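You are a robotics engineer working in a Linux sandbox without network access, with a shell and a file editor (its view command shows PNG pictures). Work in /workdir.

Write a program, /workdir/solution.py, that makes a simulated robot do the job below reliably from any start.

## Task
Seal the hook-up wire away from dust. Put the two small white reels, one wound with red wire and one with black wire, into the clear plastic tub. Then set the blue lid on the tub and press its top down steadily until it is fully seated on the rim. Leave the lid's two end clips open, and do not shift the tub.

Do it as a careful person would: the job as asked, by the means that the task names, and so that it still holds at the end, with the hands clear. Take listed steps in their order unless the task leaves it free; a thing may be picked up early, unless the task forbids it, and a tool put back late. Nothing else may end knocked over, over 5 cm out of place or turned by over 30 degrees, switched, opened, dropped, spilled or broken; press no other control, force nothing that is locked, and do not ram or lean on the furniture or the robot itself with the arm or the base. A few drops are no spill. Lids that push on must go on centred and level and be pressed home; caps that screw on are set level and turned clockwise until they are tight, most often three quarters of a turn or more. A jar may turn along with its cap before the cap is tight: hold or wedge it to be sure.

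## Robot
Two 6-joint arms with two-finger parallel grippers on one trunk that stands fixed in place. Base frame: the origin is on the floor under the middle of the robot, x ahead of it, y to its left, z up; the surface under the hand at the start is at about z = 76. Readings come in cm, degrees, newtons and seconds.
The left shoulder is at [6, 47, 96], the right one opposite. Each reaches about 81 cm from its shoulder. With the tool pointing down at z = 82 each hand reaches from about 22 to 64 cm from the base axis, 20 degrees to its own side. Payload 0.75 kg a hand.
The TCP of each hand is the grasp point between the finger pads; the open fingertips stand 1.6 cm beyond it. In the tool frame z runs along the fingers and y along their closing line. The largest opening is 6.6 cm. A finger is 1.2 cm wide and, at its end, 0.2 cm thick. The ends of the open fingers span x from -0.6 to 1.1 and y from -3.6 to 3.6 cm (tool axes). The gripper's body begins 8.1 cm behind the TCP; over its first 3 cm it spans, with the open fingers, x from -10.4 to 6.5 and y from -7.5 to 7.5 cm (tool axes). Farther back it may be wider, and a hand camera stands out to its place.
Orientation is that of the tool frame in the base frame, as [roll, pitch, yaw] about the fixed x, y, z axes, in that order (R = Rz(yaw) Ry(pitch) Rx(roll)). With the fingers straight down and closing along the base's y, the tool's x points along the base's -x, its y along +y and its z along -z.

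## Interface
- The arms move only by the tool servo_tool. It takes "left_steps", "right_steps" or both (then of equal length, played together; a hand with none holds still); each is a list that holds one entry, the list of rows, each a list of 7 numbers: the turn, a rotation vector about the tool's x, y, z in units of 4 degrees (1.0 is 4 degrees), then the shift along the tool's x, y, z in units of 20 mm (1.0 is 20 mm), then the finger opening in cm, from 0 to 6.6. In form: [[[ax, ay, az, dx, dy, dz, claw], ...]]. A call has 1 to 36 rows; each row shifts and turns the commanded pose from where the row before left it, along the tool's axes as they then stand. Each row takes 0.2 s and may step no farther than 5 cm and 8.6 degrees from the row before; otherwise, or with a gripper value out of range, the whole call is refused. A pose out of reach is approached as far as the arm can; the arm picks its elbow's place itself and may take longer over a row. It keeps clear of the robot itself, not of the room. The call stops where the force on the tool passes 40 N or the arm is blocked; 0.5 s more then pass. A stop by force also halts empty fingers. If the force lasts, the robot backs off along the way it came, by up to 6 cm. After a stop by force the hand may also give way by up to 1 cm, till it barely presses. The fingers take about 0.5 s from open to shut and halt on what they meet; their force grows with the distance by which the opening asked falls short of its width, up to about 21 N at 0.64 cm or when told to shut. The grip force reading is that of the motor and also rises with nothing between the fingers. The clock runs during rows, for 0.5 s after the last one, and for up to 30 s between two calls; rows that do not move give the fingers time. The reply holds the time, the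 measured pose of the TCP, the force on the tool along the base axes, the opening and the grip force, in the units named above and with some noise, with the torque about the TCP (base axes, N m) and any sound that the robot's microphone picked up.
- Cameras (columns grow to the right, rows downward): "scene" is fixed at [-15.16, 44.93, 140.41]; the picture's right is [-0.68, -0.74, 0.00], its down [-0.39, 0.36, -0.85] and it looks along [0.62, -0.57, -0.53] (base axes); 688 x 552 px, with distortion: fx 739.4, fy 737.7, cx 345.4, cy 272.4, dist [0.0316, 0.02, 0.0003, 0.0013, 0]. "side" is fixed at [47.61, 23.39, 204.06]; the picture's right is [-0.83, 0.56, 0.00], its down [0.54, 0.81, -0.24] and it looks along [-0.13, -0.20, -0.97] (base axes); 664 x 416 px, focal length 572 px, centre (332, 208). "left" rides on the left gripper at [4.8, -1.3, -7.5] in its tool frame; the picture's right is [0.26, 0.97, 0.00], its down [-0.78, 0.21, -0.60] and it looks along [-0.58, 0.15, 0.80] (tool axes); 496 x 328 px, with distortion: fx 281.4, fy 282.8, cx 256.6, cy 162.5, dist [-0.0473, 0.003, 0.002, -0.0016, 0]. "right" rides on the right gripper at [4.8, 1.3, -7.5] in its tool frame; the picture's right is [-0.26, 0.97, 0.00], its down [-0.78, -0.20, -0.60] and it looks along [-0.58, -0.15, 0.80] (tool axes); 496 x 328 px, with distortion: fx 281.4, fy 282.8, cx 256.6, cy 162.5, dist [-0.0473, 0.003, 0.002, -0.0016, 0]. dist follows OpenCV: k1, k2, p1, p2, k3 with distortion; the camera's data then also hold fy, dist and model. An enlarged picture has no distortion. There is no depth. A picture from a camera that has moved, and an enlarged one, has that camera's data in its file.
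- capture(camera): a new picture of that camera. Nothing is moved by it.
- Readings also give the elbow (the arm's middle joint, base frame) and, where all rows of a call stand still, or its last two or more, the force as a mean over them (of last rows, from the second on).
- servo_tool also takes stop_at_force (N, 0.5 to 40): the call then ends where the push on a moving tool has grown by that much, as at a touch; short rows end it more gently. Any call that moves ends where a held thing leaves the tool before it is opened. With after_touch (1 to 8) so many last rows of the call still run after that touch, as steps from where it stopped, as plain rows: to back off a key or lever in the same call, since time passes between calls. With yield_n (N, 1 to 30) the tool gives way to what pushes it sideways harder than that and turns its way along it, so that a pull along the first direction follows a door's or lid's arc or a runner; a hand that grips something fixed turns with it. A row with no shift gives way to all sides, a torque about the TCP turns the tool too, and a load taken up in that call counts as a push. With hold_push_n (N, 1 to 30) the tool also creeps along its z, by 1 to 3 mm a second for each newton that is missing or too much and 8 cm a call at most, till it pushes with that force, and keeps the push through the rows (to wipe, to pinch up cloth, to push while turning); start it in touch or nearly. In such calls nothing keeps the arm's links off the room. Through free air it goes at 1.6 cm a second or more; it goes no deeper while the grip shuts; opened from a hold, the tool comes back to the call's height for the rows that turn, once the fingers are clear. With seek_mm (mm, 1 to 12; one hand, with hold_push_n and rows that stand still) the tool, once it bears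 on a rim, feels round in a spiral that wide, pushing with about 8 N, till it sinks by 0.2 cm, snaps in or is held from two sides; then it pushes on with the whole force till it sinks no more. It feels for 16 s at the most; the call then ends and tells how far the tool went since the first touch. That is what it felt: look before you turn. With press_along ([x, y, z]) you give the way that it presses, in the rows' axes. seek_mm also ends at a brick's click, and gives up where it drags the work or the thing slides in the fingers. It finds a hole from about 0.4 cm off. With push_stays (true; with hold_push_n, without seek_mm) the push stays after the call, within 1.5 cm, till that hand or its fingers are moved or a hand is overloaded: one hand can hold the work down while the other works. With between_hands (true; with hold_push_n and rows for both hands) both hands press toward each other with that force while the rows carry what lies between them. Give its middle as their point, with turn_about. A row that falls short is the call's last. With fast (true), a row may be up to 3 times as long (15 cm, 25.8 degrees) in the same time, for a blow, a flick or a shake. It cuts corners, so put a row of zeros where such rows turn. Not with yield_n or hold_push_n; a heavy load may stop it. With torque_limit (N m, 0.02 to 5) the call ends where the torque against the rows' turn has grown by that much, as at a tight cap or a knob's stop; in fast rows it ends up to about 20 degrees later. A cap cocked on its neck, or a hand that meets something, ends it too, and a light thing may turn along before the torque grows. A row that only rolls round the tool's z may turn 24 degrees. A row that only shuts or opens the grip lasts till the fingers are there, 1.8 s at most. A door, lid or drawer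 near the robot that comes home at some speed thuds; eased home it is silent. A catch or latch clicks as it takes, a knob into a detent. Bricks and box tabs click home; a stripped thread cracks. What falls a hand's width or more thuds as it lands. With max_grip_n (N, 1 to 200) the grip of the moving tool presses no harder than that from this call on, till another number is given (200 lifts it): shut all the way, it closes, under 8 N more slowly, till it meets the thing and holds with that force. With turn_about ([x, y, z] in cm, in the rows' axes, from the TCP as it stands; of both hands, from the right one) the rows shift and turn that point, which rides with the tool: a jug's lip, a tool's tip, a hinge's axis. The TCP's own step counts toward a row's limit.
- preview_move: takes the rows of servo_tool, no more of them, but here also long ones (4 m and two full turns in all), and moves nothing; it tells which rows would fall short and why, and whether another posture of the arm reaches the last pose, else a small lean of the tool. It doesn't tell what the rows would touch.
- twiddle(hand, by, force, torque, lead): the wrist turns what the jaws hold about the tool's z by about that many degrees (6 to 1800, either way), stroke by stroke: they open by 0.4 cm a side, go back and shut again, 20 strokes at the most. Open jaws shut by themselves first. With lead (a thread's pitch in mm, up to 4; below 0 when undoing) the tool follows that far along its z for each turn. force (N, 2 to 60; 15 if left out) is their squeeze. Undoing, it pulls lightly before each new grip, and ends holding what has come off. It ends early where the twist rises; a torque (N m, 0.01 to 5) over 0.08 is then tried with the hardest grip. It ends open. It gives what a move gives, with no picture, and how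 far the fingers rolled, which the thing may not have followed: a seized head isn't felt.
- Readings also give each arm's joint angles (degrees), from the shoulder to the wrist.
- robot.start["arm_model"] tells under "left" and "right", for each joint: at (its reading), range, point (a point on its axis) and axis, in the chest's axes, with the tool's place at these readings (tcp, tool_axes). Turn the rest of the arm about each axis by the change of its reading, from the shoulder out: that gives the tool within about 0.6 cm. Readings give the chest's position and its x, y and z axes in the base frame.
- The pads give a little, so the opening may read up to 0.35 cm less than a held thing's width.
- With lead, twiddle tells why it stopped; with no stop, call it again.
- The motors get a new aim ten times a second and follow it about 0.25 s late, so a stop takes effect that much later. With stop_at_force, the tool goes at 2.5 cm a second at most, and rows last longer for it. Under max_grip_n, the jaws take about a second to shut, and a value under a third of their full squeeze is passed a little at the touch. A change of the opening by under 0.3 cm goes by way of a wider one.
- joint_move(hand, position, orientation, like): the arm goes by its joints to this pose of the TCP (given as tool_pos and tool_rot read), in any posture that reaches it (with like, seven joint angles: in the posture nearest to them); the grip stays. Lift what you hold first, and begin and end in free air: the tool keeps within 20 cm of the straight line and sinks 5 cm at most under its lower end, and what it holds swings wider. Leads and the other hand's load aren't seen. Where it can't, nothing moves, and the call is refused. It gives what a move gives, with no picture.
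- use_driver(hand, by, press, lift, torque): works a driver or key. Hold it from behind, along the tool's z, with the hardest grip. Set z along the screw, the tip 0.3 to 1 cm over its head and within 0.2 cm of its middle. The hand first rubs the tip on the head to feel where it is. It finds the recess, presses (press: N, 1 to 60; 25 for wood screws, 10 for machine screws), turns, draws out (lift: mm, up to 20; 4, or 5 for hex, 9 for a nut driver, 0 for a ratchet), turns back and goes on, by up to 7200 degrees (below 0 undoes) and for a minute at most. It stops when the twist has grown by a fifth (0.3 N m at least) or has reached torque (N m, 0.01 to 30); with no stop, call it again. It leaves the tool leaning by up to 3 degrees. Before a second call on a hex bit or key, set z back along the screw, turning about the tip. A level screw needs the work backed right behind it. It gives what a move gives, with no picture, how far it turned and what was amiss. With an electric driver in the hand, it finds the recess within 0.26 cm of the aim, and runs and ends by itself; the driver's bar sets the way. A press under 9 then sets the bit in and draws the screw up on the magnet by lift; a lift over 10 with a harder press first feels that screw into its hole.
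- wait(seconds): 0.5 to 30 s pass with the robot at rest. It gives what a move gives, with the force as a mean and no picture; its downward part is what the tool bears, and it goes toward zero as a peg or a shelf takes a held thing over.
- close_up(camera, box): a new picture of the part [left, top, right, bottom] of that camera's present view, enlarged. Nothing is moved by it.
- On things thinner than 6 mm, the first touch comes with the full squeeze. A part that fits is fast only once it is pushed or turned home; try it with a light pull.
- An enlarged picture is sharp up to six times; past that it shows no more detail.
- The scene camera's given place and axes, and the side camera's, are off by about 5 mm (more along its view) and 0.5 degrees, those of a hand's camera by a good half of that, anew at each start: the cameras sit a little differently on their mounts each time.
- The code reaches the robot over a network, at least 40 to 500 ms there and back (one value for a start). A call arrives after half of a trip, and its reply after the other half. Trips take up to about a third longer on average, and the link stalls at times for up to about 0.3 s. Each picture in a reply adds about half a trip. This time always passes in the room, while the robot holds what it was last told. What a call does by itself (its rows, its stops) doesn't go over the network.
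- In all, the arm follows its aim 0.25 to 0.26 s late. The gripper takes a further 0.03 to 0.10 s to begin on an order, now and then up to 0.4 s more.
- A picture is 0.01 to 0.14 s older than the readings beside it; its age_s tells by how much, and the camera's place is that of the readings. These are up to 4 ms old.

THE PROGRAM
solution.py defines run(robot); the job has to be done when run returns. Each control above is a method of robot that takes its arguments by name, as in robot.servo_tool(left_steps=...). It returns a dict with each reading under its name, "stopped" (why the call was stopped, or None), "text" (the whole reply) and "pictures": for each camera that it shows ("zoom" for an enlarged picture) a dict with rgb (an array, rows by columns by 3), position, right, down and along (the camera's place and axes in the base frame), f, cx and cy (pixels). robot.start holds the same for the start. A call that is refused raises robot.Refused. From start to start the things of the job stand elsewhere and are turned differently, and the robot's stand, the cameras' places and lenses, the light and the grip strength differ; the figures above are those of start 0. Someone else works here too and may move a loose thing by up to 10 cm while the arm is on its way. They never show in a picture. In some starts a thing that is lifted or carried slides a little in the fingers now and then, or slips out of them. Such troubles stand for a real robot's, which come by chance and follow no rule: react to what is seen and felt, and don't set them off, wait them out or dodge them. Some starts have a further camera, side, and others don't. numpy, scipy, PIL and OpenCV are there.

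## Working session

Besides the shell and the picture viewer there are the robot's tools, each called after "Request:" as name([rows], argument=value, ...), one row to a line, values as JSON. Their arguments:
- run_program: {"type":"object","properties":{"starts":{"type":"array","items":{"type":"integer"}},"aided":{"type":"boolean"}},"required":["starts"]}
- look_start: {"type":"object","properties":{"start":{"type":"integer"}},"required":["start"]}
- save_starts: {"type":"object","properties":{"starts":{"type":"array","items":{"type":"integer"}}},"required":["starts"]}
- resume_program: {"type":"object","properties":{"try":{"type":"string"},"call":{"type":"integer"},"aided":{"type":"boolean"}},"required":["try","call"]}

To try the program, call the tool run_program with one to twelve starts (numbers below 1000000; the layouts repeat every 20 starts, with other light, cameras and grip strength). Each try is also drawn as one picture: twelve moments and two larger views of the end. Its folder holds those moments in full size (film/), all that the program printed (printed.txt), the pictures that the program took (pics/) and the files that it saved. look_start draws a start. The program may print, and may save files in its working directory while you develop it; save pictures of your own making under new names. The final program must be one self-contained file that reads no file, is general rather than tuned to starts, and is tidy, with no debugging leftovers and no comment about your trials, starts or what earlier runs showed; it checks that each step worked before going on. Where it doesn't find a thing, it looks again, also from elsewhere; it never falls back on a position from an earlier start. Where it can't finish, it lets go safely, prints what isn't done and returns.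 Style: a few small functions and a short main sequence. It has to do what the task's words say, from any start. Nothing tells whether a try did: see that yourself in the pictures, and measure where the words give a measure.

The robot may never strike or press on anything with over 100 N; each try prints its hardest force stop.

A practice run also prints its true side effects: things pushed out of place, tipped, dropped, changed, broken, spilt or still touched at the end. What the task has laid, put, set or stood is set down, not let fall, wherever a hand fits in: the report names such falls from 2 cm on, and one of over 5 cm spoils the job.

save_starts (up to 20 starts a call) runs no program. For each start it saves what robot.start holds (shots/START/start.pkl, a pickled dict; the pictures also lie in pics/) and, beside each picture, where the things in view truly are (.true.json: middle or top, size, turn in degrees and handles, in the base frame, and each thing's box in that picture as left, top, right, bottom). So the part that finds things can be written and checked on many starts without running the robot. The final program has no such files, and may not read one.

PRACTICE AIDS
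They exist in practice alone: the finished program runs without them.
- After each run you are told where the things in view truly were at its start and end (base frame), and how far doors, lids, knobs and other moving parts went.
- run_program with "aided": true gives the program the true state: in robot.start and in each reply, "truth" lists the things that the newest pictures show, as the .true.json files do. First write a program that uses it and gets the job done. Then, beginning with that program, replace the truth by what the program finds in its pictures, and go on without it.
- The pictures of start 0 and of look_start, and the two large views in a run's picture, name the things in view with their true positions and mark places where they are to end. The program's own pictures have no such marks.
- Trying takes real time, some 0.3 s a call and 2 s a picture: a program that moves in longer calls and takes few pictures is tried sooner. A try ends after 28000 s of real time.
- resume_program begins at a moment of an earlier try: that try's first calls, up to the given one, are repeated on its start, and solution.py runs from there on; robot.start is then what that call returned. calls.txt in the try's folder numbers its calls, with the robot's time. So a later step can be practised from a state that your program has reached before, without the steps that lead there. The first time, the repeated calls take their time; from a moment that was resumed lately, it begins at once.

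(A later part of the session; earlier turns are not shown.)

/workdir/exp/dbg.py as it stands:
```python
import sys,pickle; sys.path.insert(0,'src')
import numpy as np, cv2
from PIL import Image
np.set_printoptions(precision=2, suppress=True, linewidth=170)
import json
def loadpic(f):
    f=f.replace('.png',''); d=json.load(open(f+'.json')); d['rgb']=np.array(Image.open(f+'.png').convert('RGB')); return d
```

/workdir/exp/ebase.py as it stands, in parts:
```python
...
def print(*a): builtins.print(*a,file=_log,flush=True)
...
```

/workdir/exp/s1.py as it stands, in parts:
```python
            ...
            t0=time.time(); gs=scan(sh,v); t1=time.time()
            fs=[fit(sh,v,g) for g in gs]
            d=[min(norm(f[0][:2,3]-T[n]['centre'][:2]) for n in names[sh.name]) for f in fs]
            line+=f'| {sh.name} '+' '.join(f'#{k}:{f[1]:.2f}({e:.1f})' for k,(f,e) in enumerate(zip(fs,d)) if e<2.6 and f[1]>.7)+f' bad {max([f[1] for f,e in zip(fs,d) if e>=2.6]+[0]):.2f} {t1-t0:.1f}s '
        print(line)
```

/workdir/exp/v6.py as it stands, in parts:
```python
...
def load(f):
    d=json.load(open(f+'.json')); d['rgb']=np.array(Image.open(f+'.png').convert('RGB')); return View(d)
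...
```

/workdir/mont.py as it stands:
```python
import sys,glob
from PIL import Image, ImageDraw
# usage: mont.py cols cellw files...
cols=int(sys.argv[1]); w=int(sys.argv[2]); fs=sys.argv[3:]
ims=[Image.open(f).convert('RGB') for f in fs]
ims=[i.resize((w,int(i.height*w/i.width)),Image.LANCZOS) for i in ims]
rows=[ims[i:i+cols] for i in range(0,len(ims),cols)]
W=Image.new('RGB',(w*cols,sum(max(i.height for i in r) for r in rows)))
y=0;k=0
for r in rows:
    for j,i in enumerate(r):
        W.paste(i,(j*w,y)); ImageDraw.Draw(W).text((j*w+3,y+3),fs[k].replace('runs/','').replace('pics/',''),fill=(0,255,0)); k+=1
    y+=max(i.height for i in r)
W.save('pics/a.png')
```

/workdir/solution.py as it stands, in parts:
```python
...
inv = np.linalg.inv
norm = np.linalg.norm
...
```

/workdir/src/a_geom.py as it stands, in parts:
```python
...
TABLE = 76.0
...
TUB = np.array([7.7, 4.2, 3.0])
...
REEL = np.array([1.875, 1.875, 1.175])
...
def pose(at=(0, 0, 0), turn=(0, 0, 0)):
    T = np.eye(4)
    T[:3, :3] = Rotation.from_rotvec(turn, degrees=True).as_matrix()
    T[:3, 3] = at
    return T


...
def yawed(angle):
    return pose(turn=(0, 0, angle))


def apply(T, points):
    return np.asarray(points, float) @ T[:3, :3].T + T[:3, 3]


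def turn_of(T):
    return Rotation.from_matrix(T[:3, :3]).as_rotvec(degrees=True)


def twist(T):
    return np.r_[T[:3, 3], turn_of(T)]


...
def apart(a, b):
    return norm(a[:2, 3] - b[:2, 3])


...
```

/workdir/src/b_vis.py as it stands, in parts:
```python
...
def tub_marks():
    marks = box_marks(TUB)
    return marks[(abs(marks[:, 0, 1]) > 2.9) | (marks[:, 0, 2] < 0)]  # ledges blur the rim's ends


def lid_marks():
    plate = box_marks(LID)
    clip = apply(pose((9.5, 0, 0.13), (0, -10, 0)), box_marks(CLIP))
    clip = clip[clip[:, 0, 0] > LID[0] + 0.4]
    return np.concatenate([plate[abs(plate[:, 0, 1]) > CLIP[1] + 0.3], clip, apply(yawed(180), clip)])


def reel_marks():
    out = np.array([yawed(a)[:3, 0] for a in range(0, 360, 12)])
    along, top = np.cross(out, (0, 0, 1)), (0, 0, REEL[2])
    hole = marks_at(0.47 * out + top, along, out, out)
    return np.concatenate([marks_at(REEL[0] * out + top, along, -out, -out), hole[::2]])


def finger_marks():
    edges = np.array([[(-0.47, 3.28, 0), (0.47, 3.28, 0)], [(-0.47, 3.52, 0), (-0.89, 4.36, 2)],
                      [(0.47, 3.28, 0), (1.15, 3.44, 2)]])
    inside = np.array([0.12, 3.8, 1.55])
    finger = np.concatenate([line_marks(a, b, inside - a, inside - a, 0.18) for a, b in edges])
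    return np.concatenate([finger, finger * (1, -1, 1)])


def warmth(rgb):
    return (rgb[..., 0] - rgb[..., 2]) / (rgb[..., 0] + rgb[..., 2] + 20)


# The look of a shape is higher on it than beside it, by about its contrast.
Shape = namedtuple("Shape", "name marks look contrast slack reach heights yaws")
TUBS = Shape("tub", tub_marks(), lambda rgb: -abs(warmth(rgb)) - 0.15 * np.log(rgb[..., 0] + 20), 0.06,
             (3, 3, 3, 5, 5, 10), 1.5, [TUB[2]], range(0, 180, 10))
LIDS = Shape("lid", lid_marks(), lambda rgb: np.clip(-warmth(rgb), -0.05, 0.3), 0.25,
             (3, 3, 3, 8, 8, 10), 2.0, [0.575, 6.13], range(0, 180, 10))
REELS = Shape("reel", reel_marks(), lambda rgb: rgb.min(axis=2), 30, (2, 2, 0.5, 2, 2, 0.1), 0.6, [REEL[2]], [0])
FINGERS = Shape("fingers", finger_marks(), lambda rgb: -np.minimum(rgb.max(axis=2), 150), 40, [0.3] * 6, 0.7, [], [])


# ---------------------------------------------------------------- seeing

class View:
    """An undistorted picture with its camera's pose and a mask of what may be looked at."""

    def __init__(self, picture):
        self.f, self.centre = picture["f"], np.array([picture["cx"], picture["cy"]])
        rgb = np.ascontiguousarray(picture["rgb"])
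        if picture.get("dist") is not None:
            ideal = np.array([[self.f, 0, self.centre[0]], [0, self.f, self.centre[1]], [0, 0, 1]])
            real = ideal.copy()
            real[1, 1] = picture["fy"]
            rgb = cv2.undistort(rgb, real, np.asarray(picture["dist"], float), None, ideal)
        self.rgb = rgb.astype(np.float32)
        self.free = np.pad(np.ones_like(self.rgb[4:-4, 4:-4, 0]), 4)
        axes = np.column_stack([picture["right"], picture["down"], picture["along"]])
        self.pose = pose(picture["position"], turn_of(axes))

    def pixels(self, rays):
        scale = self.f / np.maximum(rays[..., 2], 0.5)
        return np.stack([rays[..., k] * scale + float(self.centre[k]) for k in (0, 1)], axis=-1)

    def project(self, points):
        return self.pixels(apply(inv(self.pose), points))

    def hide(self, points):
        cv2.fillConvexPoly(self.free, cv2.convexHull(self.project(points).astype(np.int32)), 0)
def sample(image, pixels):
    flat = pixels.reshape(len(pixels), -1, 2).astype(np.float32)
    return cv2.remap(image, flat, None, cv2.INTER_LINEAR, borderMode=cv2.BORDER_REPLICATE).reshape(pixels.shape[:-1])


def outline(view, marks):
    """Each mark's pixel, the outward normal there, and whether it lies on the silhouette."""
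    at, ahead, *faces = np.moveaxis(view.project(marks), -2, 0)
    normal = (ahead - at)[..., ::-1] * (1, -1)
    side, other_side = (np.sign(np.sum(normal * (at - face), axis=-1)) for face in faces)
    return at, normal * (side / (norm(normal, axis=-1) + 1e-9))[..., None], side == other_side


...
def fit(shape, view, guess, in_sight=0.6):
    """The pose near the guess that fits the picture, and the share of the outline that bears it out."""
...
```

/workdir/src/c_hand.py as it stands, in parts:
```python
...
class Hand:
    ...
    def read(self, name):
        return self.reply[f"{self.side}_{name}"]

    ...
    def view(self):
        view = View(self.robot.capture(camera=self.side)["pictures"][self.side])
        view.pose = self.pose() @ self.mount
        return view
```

```bash
cd /workdir && cat > exp/s2.py <<'EOF'
from dbg import *
from b_vis import *
import time,glob
names={'tub':['spares tub'],'lid':['tub lid'],'reel':['red wire reel','black wire reel']}
for i in range(20):
    s=pickle.load(open(f'shots/{i}/start.pkl','rb')); T={}
    for f in glob.glob(f'shots/{i}/pics/*.true.json'):
        for t in json.load(open(f))['things']: T[t['name']]=t
    for c in ['scene']:
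        v=View(s['pictures'][c]); line=f'{i} {c} '
        for sh in (TUBS,LIDS,REELS):
            t=T[names[sh.name][0]]; P,su=fit(sh,v,pose(t['centre'],(0,0,t['yaw'])))
            at,out,sil=outline(v,apply(P,sh.marks)); p=(at-2.5*out)[sil]; q=(at+2.5*out)[sil]
            w=sample(warmth(v.rgb),p); b=sample(v.rgb.max(2),p)
            line+=f'| {su:.2f} w{np.percentile(w,[5,95])} b{np.percentile(b,[5,95]).round()}'
            if sh is TUBS: line+=f' ow{np.percentile(sample(warmth(v.rgb),q),[5,95])} d{np.percentile(sample(sh.look(v.rgb),p)-sample(sh.look(v.rgb),q),[10,50,90])}'
        print(line)
EOF
python3 exp/s2.py
```

```text
0 scene | 1.00 w[0.13 0.24] b[117. 196.] ow[0.21 0.59] d[0.1  0.16 0.42]| 1.00 w[-0.37 -0.13] b[138. 199.]| 1.00 w[0.05 0.06] b[253. 255.]
1 scene | 0.77 w[0.06 0.22] b[109. 219.] ow[-0.4   0.26] d[0.   0.18 0.22]| 1.00 w[-0.45 -0.31] b[144. 201.]| 1.00 w[-0.  0.] b[242. 247.]
2 scene | 1.00 w[0.04 0.1 ] b[149. 177.] ow[0.19 0.27] d[0.14 0.18 0.24]| 1.00 w[-0.46 -0.16] b[148. 209.]| 1.00 w[0.   0.01] b[242. 247.]
3 scene | 0.98 w[0.06 0.14] b[155. 202.] ow[0.16 0.27] d[0.09 0.19 0.23]| 1.00 w[-0.44 -0.33] b[159. 226.]| 1.00 w[0. 0.] b[254. 255.]
4 scene | 0.98 w[0.05 0.14] b[127. 178.] ow[0.15 0.26] d[0.09 0.2  0.23]| 1.00 w[-0.46 -0.37] b[134. 188.]| 1.00 w[-0.  0.] b[225. 233.]
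5 scene | 1.00 w[0.04 0.14] b[133. 163.] ow[0.2  0.27] d[0.14 0.2  0.25]| 1.00 w[-0.45 -0.3 ] b[140. 196.]| 1.00 w[0.   0.01] b[231. 241.]
6 scene | 1.00 w[0.04 0.09] b[117. 165.] ow[-0.43  0.25] d[0.13 0.22 0.3 ]| 1.00 w[-0.46 -0.33] b[129. 182.]| 1.00 w[-0.01  0.  ] b[224. 231.]
7 scene | 1.00 w[0.03 0.13] b[143. 185.] ow[0.17 0.26] d[0.1  0.22 0.25]| 1.00 w[-0.46 -0.39] b[143. 205.]| 1.00 w[0.   0.01] b[240. 245.]
8 scene | 1.00 w[0.04 0.14] b[132. 170.] ow[0.2  0.25] d[0.12 0.19 0.23]| 1.00 w[-0.46 -0.34] b[128. 196.]| 1.00 w[-0.01  0.  ] b[225. 230.]
9 scene | 1.00 w[0.06 0.16] b[186. 227.] ow[0.2  0.28] d[0.12 0.18 0.22]| 1.00 w[-0.43 -0.33] b[176. 253.]| 0.67 w[-0.    0.52] b[130. 255.]
10 scene | 1.00 w[0.05 0.11] b[137. 182.] ow[0.16 0.27] d[0.1  0.2  0.23]| 1.00 w[-0.44 -0.33] b[145. 196.]| 1.00 w[0.01 0.01] b[231. 239.]
11 scene | 1.00 w[0.01 0.14] b[165. 245.] ow[0.15 0.25] d[0.12 0.16 0.22]| 1.00 w[-0.45 -0.33] b[155. 226.]| 1.00 w[-0.  0.] b[254. 255.]
12 scene | 0.89 w[0.03 0.14] b[103. 159.] ow[-0.2   0.28] d[0.12 0.18 0.22]| 1.00 w[-0.45 -0.17] b[122. 172.]| 1.00 w[0.02 0.03] b[213. 220.]
13 scene | 0.96 w[-0.22  0.06] b[136. 173.] ow[-0.46  0.26] d[0.15 0.2  0.25]| 1.00 w[-0.45 -0.17] b[135. 181.]| 1.00 w[-0.  0.] b[223. 230.]
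14 scene | 1.00 w[0.05 0.17] b[166. 198.] ow[0.26 0.31] d[0.15 0.23 0.25]| 1.00 w[-0.41 -0.33] b[147. 210.]| 1.00 w[0.02 0.03] b[252. 255.]
15 scene | 0.99 w[-0.17  0.11] b[169. 220.] ow[-0.39  0.23] d[0.07 0.16 0.23]| 1.00 w[-0.47 -0.2 ] b[165. 226.]| 1.00 w[-0.01  0.  ] b[253. 255.]
16 scene | 1.00 w[-0.19  0.15] b[161. 206.] ow[-0.41  0.27] d[0.12 0.2  0.23]| 1.00 w[-0.45 -0.16] b[152. 216.]| 1.00 w[0.01 0.02] b[240. 247.]
17 scene | 0.91 w[0.01 0.13] b[111. 165.] ow[-0.21  0.27] d[0.13 0.2  0.24]| 1.00 w[-0.46 -0.18] b[131. 186.]| 1.00 w[0.01 0.02] b[233. 240.]
18 scene | 1.00 w[0.05 0.12] b[145. 190.] ow[0.18 0.28] d[0.1  0.2  0.24]| 1.00 w[-0.43 -0.3 ] b[144. 203.]| 1.00 w[0.01 0.02] b[243. 252.]
19 scene | 1.00 w[0.05 0.13] b[150. 178.] ow[0.24 0.27] d[0.16 0.2  0.24]| 1.00 w[-0.43 -0.34] b[147. 209.]| 1.00 w[0.01 0.01] b[239. 245.]
```

```bash
cd /workdir && cat >> exp/dbg.py <<'EOF'
def draw(M,v,fits,box=None,zoom=3):
    """fits: [(shape,T)] ; M: module"""
    im=cv2.resize((v.rgb*(0.6+0.4*v.free[...,None])).astype(np.uint8),None,fx=zoom,fy=zoom,interpolation=cv2.INTER_CUBIC); P=[]
    for k,(sh,T) in enumerate(fits):
        at,out,sil=M.outline(v,M.apply(T,sh.marks)); P.append(at[sil])
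        for p in at[sil]: cv2.circle(im,tuple(((p+.5)*zoom-.5).round().astype(int).tolist()),1,[(255,0,0),(0,200,0),(0,0,255),(255,0,255)][k%4],-1)
    if box:
        P=np.concatenate(P); c=(P.min(0)+P.max(0))/2*zoom; h=max(np.ptp(P,axis=0))*zoom*.6
        return Image.fromarray(im).crop((c[0]-h,c[1]-h*.8,c[0]+h,c[1]+h*.8))
    return Image.fromarray(im)
EOF
cat > exp/s3.py <<'EOF'
from dbg import *
from b_vis import *
import b_vis,glob
for k,i in enumerate([1,12,17]):
    s=pickle.load(open(f'shots/{i}/start.pkl','rb')); T={}
    for f in glob.glob(f'shots/{i}/pics/*.true.json'):
        for t in json.load(open(f))['things']: T[t['name']]=t
    v=View(s['pictures']['scene']); t=T['spares tub']; g=pose(t['centre'],(0,0,t['yaw'])); P,su=fit(TUBS,v,g); print(twist(P),su)
    draw(b_vis,v,[(TUBS,P)],True).save(f'pics/t{k}.png')
EOF
python3 exp/s3.py; python3 mont.py 3 640 pics/t[0-2].png
```

```text
[ 47.45   0.74  85.43   8.41   0.5  -92.82] 0.7692307692307693
[ 43.3    5.45  77.87   6.59 -11.73 -85.87] 0.8942307692307693
[ 44.73   4.7   78.81  14.22 -12.17 -90.35] 0.9134615384615384
```

View /workdir/pics/a.png

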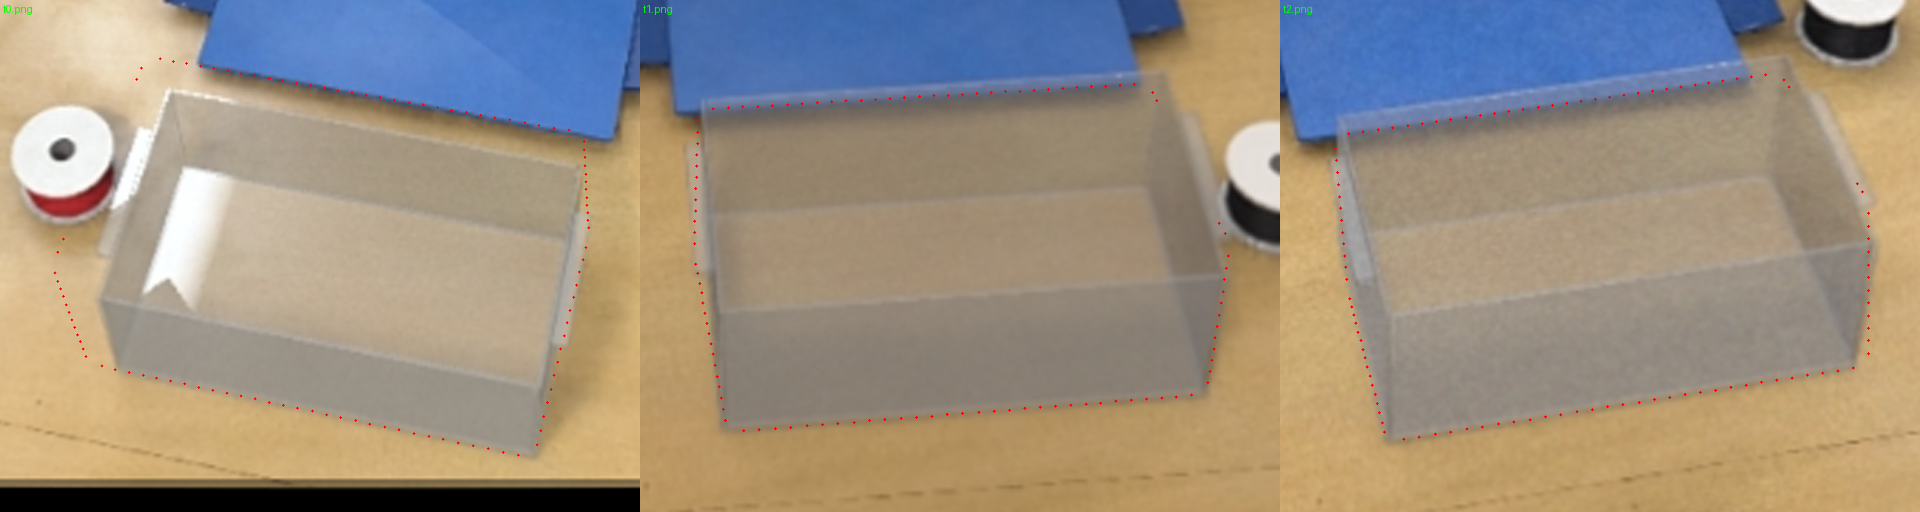

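```bash
cd /workdir && python3 - <<'EOF'
s=open('src/b_vis.py').read()
a=s.index('def warmth('); 
s=s[:a]+'''def warmth(rgb):
    return (rgb[..., 0] - rgb[..., 2]) / (rgb[..., 0] + rgb[..., 2] + 20)


def greyness(rgb):
    """The clear tub greys what is behind it; against blue or black that cannot be told."""
    grey = -abs(warmth(rgb)) - 0.15 * np.log(rgb[..., 0] + 20)
    return np.where((warmth(rgb) < -0.15) | (rgb.max(axis=2) < 50), np.nan, grey)


# A shape's look is an image that is higher on the shape than beside it, by about its contrast.
Shape = namedtuple("Shape", "marks look contrast reach heights yaws")
TUBS = Shape(tub_marks(), greyness, 0.1, 1.5, [TUB[2]], range(0, 180, 10))
LIDS = Shape(lid_marks(), lambda rgb: np.clip(-warmth(rgb), -0.05, 0.3), 0.2, 2.0, [0.575, 6.13], range(0, 180, 10))
REELS = Shape(reel_marks(), lambda rgb: rgb.min(axis=2), 30, 0.6, [REEL[2]], [0])
FINGERS = Shape(finger_marks(), lambda rgb: -np.minimum(rgb.max(axis=2), 150), 40, 0.7, [], [])
# How far a fit may stray from its guess: x, y, z and the turns about them.
STANDING = (3, 3, 0.2, 0.3, 0.3, 10)
LOOSE = (3, 3, 2, 5, 5, 10)


# ---------------------------------------------------------------- seeing

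class View:
    """An undistorted picture with its camera's pose. Pixels that tell nothing are NaN."""

    def __init__(self, picture):
        self.f, self.centre = picture["f"], np.array([picture["cx"], picture["cy"]])
        self.rgb = np.array(picture["rgb"], np.float32)
        if picture.get("dist") is not None:
            ideal, real = (np.array([[self.f, 0, self.centre[0]], [0, fy, self.centre[1]], [0, 0, 1]])
                           for fy in (self.f, picture["fy"]))
            source, _ = cv2.initUndistortRectifyMap(real, np.array(picture["dist"], float), None, ideal,
                                                    self.rgb.shape[1::-1], cv2.CV_32FC2)
            self.rgb = sample(self.rgb, source)
        axes = np.column_stack([picture["right"], picture["down"], picture["along"]])
        self.pose = pose(picture["position"], turn_of(axes))

    def pixels(self, rays):
        scale = self.f / np.maximum(rays[..., 2], 0.5)
        return np.stack([rays[..., k] * scale + float(self.centre[k]) for k in (0, 1)], axis=-1)

    def project(self, points):
        return self.pixels(apply(inv(self.pose), points))

    def hide(self, points):
        cv2.fillConvexPoly(self.rgb, cv2.convexHull(self.project(points).astype(np.int32)), [np.nan] * 3)


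def sample(image, pixels):
    return cv2.remap(image, pixels.astype(np.float32), None, cv2.INTER_LINEAR, borderValue=[np.nan] * 3)


def outline(view, marks):
    """Each mark's pixel, the outward normal there, and whether it lies on the silhouette."""
    at, ahead, *faces = np.moveaxis(view.project(marks), 1, 0)
    normal = (ahead - at)[:, ::-1] * (1, -1)
    side, other_side = (np.sign(np.sum(normal * (at - face), axis=1)) for face in faces)
    return at, normal * (side / (norm(normal, axis=1) + 1e-9))[:, None], side == other_side


def find_edges(image, at, out, reach):
    """The nearest clear drop of the image along each normal, its size, and whether the mark is in sight."""
    steps = np.arange(-reach - 3, reach + 3.1, 0.25)
    across = at[:, None] + steps[:, None] * out[:, None]
    strip = np.mean([sample(image, across + k * out[:, None, ::-1] * (1, -1)) for k in range(-2, 3)], axis=0)
    drop = -14 * gaussian_filter1d(strip, 4, order=1, truncate=3)
    peaks = np.where((drop >= np.roll(drop, 1, axis=1)) & (drop >= np.roll(drop, -1, axis=1)), drop, 0)
    nearness = np.clip(1 - (steps / (reach + 2)) ** 2, 0, 1)
    best = np.arange(len(at)), np.argmax(np.tanh(peaks / 2) * nearness, axis=1)
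    return across[best], peaks[best], np.isfinite(drop[:, len(steps) // 2])


def fit(shape, view, guess, slack, in_sight=0.6):
    """The pose near the guess that fits the picture, and the share of the outline that bears it out."""
    image, T, prior = shape.look(view.rgb) / shape.contrast, guess, np.diag(np.array(slack, float) ** -2)
    for span in shape.reach * np.array([1, 0.7, 0.5, 0.3, 0.2, 0.1, 0, 0]):
        reach = np.clip(span * view.f / norm(T[:3, 3] - view.pose[:3, 3]), 2.5, 60)
        at, out, silhouette = outline(view, apply(T, shape.marks))
        edge, drop, seen = find_edges(image, at, out, reach)
        nudged = [apply(T @ pose(d[:3], d[3:]), shape.marks[:, 0]) for d in 0.01 * np.eye(7, 6)]
        *others, miss = np.sum((edge - view.project(nudged)) * out, axis=-1) / (0.3 * reach)
        J, step = (miss - others).T / 0.01, np.zeros(6)
        for _ in range(5):
            weighted = J.T * silhouette * np.clip(drop, 0, 1) / (1 + (miss - J @ step) ** 2)
            step = solve(weighted @ J + prior, weighted @ miss + prior @ twist(inv(T) @ guess))
        T = T @ pose(step[:3], step[3:])
    hits = silhouette & seen & (drop > 0.35) & (abs(miss) < 2)
    return T, hits.sum() / max(np.sum(silhouette & seen), in_sight * silhouette.sum())


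def scan(shape, view):
    """The likeliest rough poses of a level shape on or over the table."""
    cells = np.mgrid[15:90, -100:100, :1].reshape(3, -1).T
    cells = np.concatenate([cells + (0, 0, TABLE + height) for height in shape.heights])
    cells = cells[np.all(abs(view.project(cells) - view.centre) < view.centre, axis=1)]
    if not len(cells):
        return []
    image, guesses = cv2.blur(shape.look(view.rgb), (3, 3)) / shape.contrast, []
    rays = apply(inv(view.pose), cells).astype(np.float32)
    for yaw in shape.yaws:
        turn = (inv(view.pose) @ yawed(yaw))[:3, :3]
        at, *others = np.moveaxis(shape.marks[::1 + len(shape.marks) // 60] @ turn.T, 1, 0).astype(np.float32)
        along, *faces = others - at
        side, other_side = (rays @ n.T + np.sum(at * n, axis=1) > 0 for n in np.cross(along, faces))
        inward = 0.6 * sum(faces) / norm(sum(faces), axis=1, keepdims=True)
        inner, outer = (sample(image, view.pixels(rays[:, None] + (at + d))) for d in (inward, -inward))
        score = np.mean(np.nan_to_num(inner - outer).clip(-1, 2), axis=1, where=side == other_side)
        guesses += [(pose(cells[k], (0, 0, yaw)), score[k]) for k in np.argsort(-score)[:200 // len(shape.yaws)]]
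    return distinct(guesses)[:4]


def distinct(finds):
    """The poses of (pose, score) pairs, best first, without those that repeat a better one."""
    kept = []
    for T, _ in sorted(finds, key=lambda find: -find[1]):
        if all(apart(T, other) > 3 for other in kept):
            kept.append(T)
    return kept


def find(shape, views, slack, hints=(), in_sight=0.6):
    """Poses at which the pictures show a shape, the surest first."""
    finds = [fit(shape, view, guess, slack, in_sight) for view in views for guess in [*hints, *scan(shape, view)]]
    return distinct([(T, support) for T, support in finds if support > 0.8])

'''
open('src/b_vis.py','w').write(s)
EOF
sed -i 's/(v.rgb\*(0.6+0.4\*v.free\[...,None\]))/np.nan_to_num(v.rgb)/' exp/dbg.py
sed -i 's/fit(sh,v,g)/fit(sh,v,g,STANDING)/; s/ {t1-t0:.1f}s / /' exp/s1.py; python3 exp/s1.py scene,side "range(20)" | sed 's/1\.00/1/g'
```

```text
Traceback (most recent call last):
  File "/workdir/exp/s1.py", line 16, in <module>
    d=[min(norm(f[0][:2,3]-T[n]['centre'][:2]) for n in names[sh.name]) for f in fs]
                                                              ^^^^^^^
AttributeError: 'Shape' object has no attribute 'name'
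```

```bash
cd /workdir && sed -i 's/for sh in (TUBS,LIDS,REELS):/for nm,sh in zip(names,(TUBS,LIDS,REELS)):/; s/sh.name/nm/g' exp/s1.py; time python3 exp/s1.py scene,side "range(20)" | sed 's/1\.00/1/g'
```

```text
0 scene | tub  bad 0.08 | lid  bad 0.00 | reel  bad 0.00 
0 side | tub  bad 0.43 | lid #0:0.70(0.6) bad 0.53 | reel #0:1(0.7) #1:1(0.6) bad 0.56 
1 scene | tub  bad 0.26 | lid  bad 0.05 | reel  bad 0.33 
1 side | tub  bad 0.39 | lid #0:1(0.7) bad 0.18 | reel #0:1(0.7) #1:1(0.5) bad 0.69 
2 scene | tub  bad 0.34 | lid  bad 0.00 | reel  bad 0.29 
2 side | tub  bad 0.54 | lid #0:0.74(0.4) bad 0.44 | reel #0:1(0.5) #1:1(0.4) bad 0.71 
3 scene | tub  bad 0.26 | lid  bad 0.00 | reel  bad 0.13 
3 side | tub #0:0.97(0.2) bad 0.53 | lid #0:1(0.2) bad 0.13 | reel #0:0.98(0.2) bad 0.40 
4 scene | tub  bad 0.26 | lid  bad 0.00 | reel  bad 0.00 
4 side | tub  bad 0.39 | lid #0:1(0.8) #2:1(0.8) bad 0.19 | reel #0:1(0.8) #1:1(1.0) bad 0.64 
5 scene | tub  bad 0.00 | lid  bad 0.00 | reel  bad 0.00 
5 side | tub  bad 0.21 | lid #0:0.93(0.4) #1:0.93(0.4) bad 0.13 | reel #0:1(0.4) #1:0.91(0.3) bad 0.36 
6 scene | tub  bad 0.14 | lid  bad 0.00 | reel  bad 0.27 
6 side | tub  bad 0.27 | lid #0:1(0.7) bad 0.42 | reel #0:1(0.7) #1:1(0.6) bad 0.38 
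7 scene | tub  bad 0.26 | lid  bad 0.00 | reel  bad 0.00 
7 side | tub  bad 0.41 | lid #0:0.93(0.2) bad 0.46 | reel #0:1(0.3) #1:1(0.3) bad 0.53 
8 scene | tub  bad 0.00 | lid  bad 0.00 | reel  bad 0.00 
8 side | tub  bad 0.59 | lid  bad 0.26 | reel #0:1(0.3) #1:1(0.4) bad 0.42 
9 scene | tub  bad 0.04 | lid  bad 0.00 | reel  bad 0.18 
9 side | tub  bad 0.43 | lid #0:0.72(0.2) bad 0.38 | reel #0:1(0.3) #1:1(0.2) bad 0.40 
10 scene | tub  bad 0.26 | lid  bad 0.00 | reel  bad 0.00 
10 side | tub #1:0.88(0.5) bad 0.57 | lid #0:0.84(0.5) bad 0.13 | reel #0:1(0.5) #1:0.73(0.5) bad 0.49 
11 scene | tub  bad 0.24 | lid  bad 0.08 | reel  bad 0.00 
11 side | tub  bad 0.54 | lid #0:1(0.2) bad 0.11 | reel #0:1(0.1) #1:1(0.1) bad 0.60 
12 scene | tub  bad 0.26 | lid  bad 0.00 | reel  bad 0.00 
12 side | tub  bad 0.45 | lid #0:1(0.4) bad 0.47 | reel #0:1(0.5) #1:1(0.5) bad 0.71 
13 scene | tub  bad 0.00 | lid  bad 0.00 | reel  bad 0.00 
13 side | tub  bad 0.33 | lid #0:1(0.8) bad 0.17 | reel #0:1(0.7) #1:1(0.7) bad 0.49 
14 scene | tub  bad 0.00 | lid  bad 0.00 | reel  bad 0.00 
14 side | tub  bad 0.38 | lid #0:1(0.3) #1:1(0.3) bad 0.20 | reel #0:1(0.3) #1:1(0.3) bad 0.64 
15 scene | tub  bad 0.26 | lid  bad 0.06 | reel  bad 0.00 
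15 side | tub  bad 0.35 | lid #0:1(0.1) #1:1(0.1) bad 0.00 | reel #0:1(0.1) #1:1(0.1) bad 0.56 
16 scene | tub  bad 0.26 | lid  bad 0.00 | reel  bad 0.00 
16 side | tub  bad 0.45 | lid  bad 0.48 | reel #0:1(0.9) #1:1(0.7) bad 0.67 
17 scene | tub  bad 0.26 | lid  bad 0.00 | reel  bad 0.00 
17 side | tub  bad 0.57 | lid  bad 0.46 | reel #0:1(0.2) #1:1(0.1) bad 0.71 
18 scene | tub  bad 0.26 | lid  bad 0.00 | reel  bad 0.00 
18 side | tub #0:0.80(0.8) bad 0.54 | lid #0:1(0.8) #1:1(0.8) bad 0.44 | reel #0:1(0.8) #1:1(0.7) bad 0.56 
19 scene | tub  bad 0.00 | lid  bad 0.00 | reel  bad 0.00 
19 side | tub  bad 0.32 | lid #0:0.85(0.5) bad 0.55 | reel #0:1(0.6) #1:1(0.4) bad 0.53 
real	1m14.632s
user	2m14.238s
sys	0m1.495s
```

```bash
cd /workdir && sed -i 's/cv2.blur(shape.look(view.rgb), (3, 3))/cv2.GaussianBlur(shape.look(view.rgb), (3, 3), 0)/' src/b_vis.py; time python3 exp/s1.py scene,side "range(20)" | sed 's/1\.00/1/g'
```

```text
0 scene | tub #0:1(0.8) bad 0.51 | lid #0:1(0.8) bad 0.41 | reel #0:1(1.2) #1:1(1.0) bad 0.51 
0 side | tub #0:1(0.6) #3:1(0.6) bad 0.37 | lid #0:0.70(0.6) bad 0.53 | reel #0:1(0.7) #1:1(0.6) bad 0.56 
1 scene | tub #0:0.91(0.6) bad 0.59 | lid #0:1(0.6) bad 0.46 | reel #0:1(0.7) #1:1(0.4) bad 0.24 
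1 side | tub #1:0.78(0.8) bad 0.47 | lid #0:1(0.7) bad 0.18 | reel #0:1(0.7) #1:1(0.5) bad 0.69 
2 scene | tub #0:1(1.0) bad 0.44 | lid #0:1(0.9) bad 0.46 | reel #0:1(1.1) #1:1(1.2) bad 0.40 
2 side | tub #0:0.99(0.5) bad 0.58 | lid #0:0.74(0.4) bad 0.44 | reel #0:1(0.5) #1:1(0.4) bad 0.71 
3 scene | tub #0:1(0.9) #1:1(0.9) bad 0.43 | lid #0:1(0.8) #2:1(0.8) bad 0.40 | reel #0:1(1.2) #1:1(1.3) bad 0.27 
3 side | tub #0:0.97(0.2) bad 0.61 | lid #0:1(0.2) bad 0.13 | reel #0:0.98(0.2) bad 0.40 
4 scene | tub #0:0.98(0.3) bad 0.41 | lid #0:1(0.4) #2:1(0.4) bad 0.38 | reel #0:1(0.7) #1:1(0.8) bad 0.31 
4 side | tub #0:1(0.8) bad 0.49 | lid #0:1(0.8) #2:1(0.8) bad 0.19 | reel #0:1(0.8) #1:1(1.0) bad 0.64 
5 scene | tub #0:1(0.8) bad 0.50 | lid #0:1(0.9) bad 0.47 | reel #0:1(1.0) #1:1(1.1) bad 0.49 
5 side | tub #0:1(0.3) #2:0.72(1.1) bad 0.40 | lid #0:0.93(0.4) #1:0.93(0.4) bad 0.16 | reel #0:1(0.4) #1:0.91(0.3) bad 0.36 
6 scene | tub #0:1(0.3) bad 0.62 | lid #0:1(0.5) #2:1(0.5) bad 0.46 | reel #0:1(0.8) #1:1(0.8) bad 0.38 
6 side | tub #0:1(0.6) #1:0.73(1.2) bad 0.68 | lid #0:1(0.7) bad 0.42 | reel #0:1(0.7) #1:1(0.6) bad 0.38 
7 scene | tub #0:1(1.1) bad 0.38 | lid #0:1(1.0) bad 0.42 | reel #0:1(0.9) #1:1(0.6) bad 0.27 
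7 side | tub #0:1(0.3) #1:0.72(2.2) bad 0.47 | lid #0:0.93(0.2) bad 0.46 | reel #0:1(0.3) #1:1(0.3) bad 0.53 
8 scene | tub #0:1(1.4) #1:1(1.5) #2:1(1.4) bad 0.55 | lid #0:1(1.8) #2:1(1.8) bad 0.61 | reel #0:1(1.3) #1:1(2.1) bad 0.29 
8 side | tub  bad 0.59 | lid  bad 0.26 | reel #0:1(0.3) #1:1(0.4) bad 0.42 
9 scene | tub #0:0.99(2.0) #1:0.99(2.0) bad 0.59 | lid #0:1(2.0) bad 0.46 | reel #0:1(1.6) #1:1(1.7) bad 0.42 
9 side | tub #0:1(0.2) #1:0.81(0.2) bad 0.36 | lid #0:0.72(0.2) bad 0.38 | reel #0:1(0.3) #1:1(0.2) bad 0.40 
10 scene | tub #0:1(0.7) #1:1(0.7) bad 0.38 | lid #0:1(1.2) #1:1(1.2) #3:1(1.1) bad 0.46 | reel #0:1(0.8) #1:1(1.4) bad 0.24 
10 side | tub #0:0.88(0.5) #2:0.88(0.5) bad 0.44 | lid #0:0.84(0.5) bad 0.14 | reel #0:1(0.5) #1:0.73(0.5) bad 0.49 
11 scene | tub #0:1(1.1) bad 0.47 | lid #0:1(1.1) bad 0.43 | reel #0:1(0.7) #1:1(0.3) bad 0.27 
11 side | tub #0:0.96(0.2) bad 0.59 | lid #0:1(0.2) bad 0.11 | reel #0:1(0.1) #1:1(0.1) bad 0.60 
12 scene | tub #0:1(1.4) bad 0.47 | lid #0:1(1.5) bad 0.53 | reel #0:1(1.0) #1:1(0.8) bad 0.27 
12 side | tub #0:0.98(0.4) bad 0.56 | lid #0:1(0.4) bad 0.47 | reel #0:1(0.5) #1:1(0.5) bad 0.71 
13 scene | tub #0:0.97(0.6) bad 0.51 | lid #0:1(0.7) bad 0.44 | reel #0:1(0.8) #1:1(0.5) bad 0.29 
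13 side | tub #0:1(0.6) #2:0.72(0.6) bad 0.43 | lid #0:1(0.8) bad 0.12 | reel #0:1(0.7) #1:1(0.7) bad 0.49 
14 scene | tub #0:1(0.5) bad 0.61 | lid #0:1(0.8) bad 0.00 | reel #0:1(0.4) #1:1(0.2) bad 0.29 
14 side | tub #0:1(0.3) bad 0.38 | lid #0:1(0.3) #1:1(0.3) bad 0.25 | reel #0:1(0.3) #1:1(0.3) bad 0.64 
15 scene | tub #0:0.99(1.3) bad 0.50 | lid #0:1(1.1) bad 0.40 | reel #0:1(0.4) #1:1(0.7) bad 0.27 
15 side | tub #0:1(0.0) bad 0.47 | lid #0:1(0.1) #1:1(0.1) bad 0.00 | reel #0:1(0.1) #1:1(0.1) bad 0.56 
16 scene | tub #0:1(1.2) bad 0.49 | lid #0:1(1.2) bad 0.45 | reel #0:1(0.6) #1:1(0.9) bad 0.27 
16 side | tub #0:0.99(0.8) bad 0.72 | lid  bad 0.48 | reel #0:1(0.9) #1:1(0.7) bad 0.67 
17 scene | tub #0:0.97(0.5) bad 0.58 | lid #0:1(0.6) bad 0.38 | reel #0:1(0.4) #1:1(0.3) bad 0.29 
17 side | tub #0:0.86(0.2) #3:0.86(0.2) bad 0.67 | lid  bad 0.46 | reel #0:1(0.2) #1:1(0.1) bad 0.71 
18 scene | tub #0:1(0.5) #3:1(0.5) bad 0.40 | lid #0:1(0.6) #2:1(0.6) #3:1(0.6) bad 0.35 | reel #0:1(1.1) #1:1(0.7) bad 0.47 
18 side | tub #0:0.80(0.8) bad 0.54 | lid #0:1(0.8) #1:1(0.8) bad 0.44 | reel #0:1(0.8) #1:1(0.7) bad 0.56 
19 scene | tub #0:1(0.8) bad 0.58 | lid #0:1(1.1) #2:1(1.1) bad 0.42 | reel #0:1(0.7) #1:1(1.2) bad 0.42 
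19 side | tub #0:1(0.5) #1:0.71(1.8) bad 0.43 | lid #0:0.85(0.5) bad 0.55 | reel #0:1(0.6) #1:1(0.4) bad 0.53 
real	1m22.217s
user	2m24.913s
sys	0m1.906s
```

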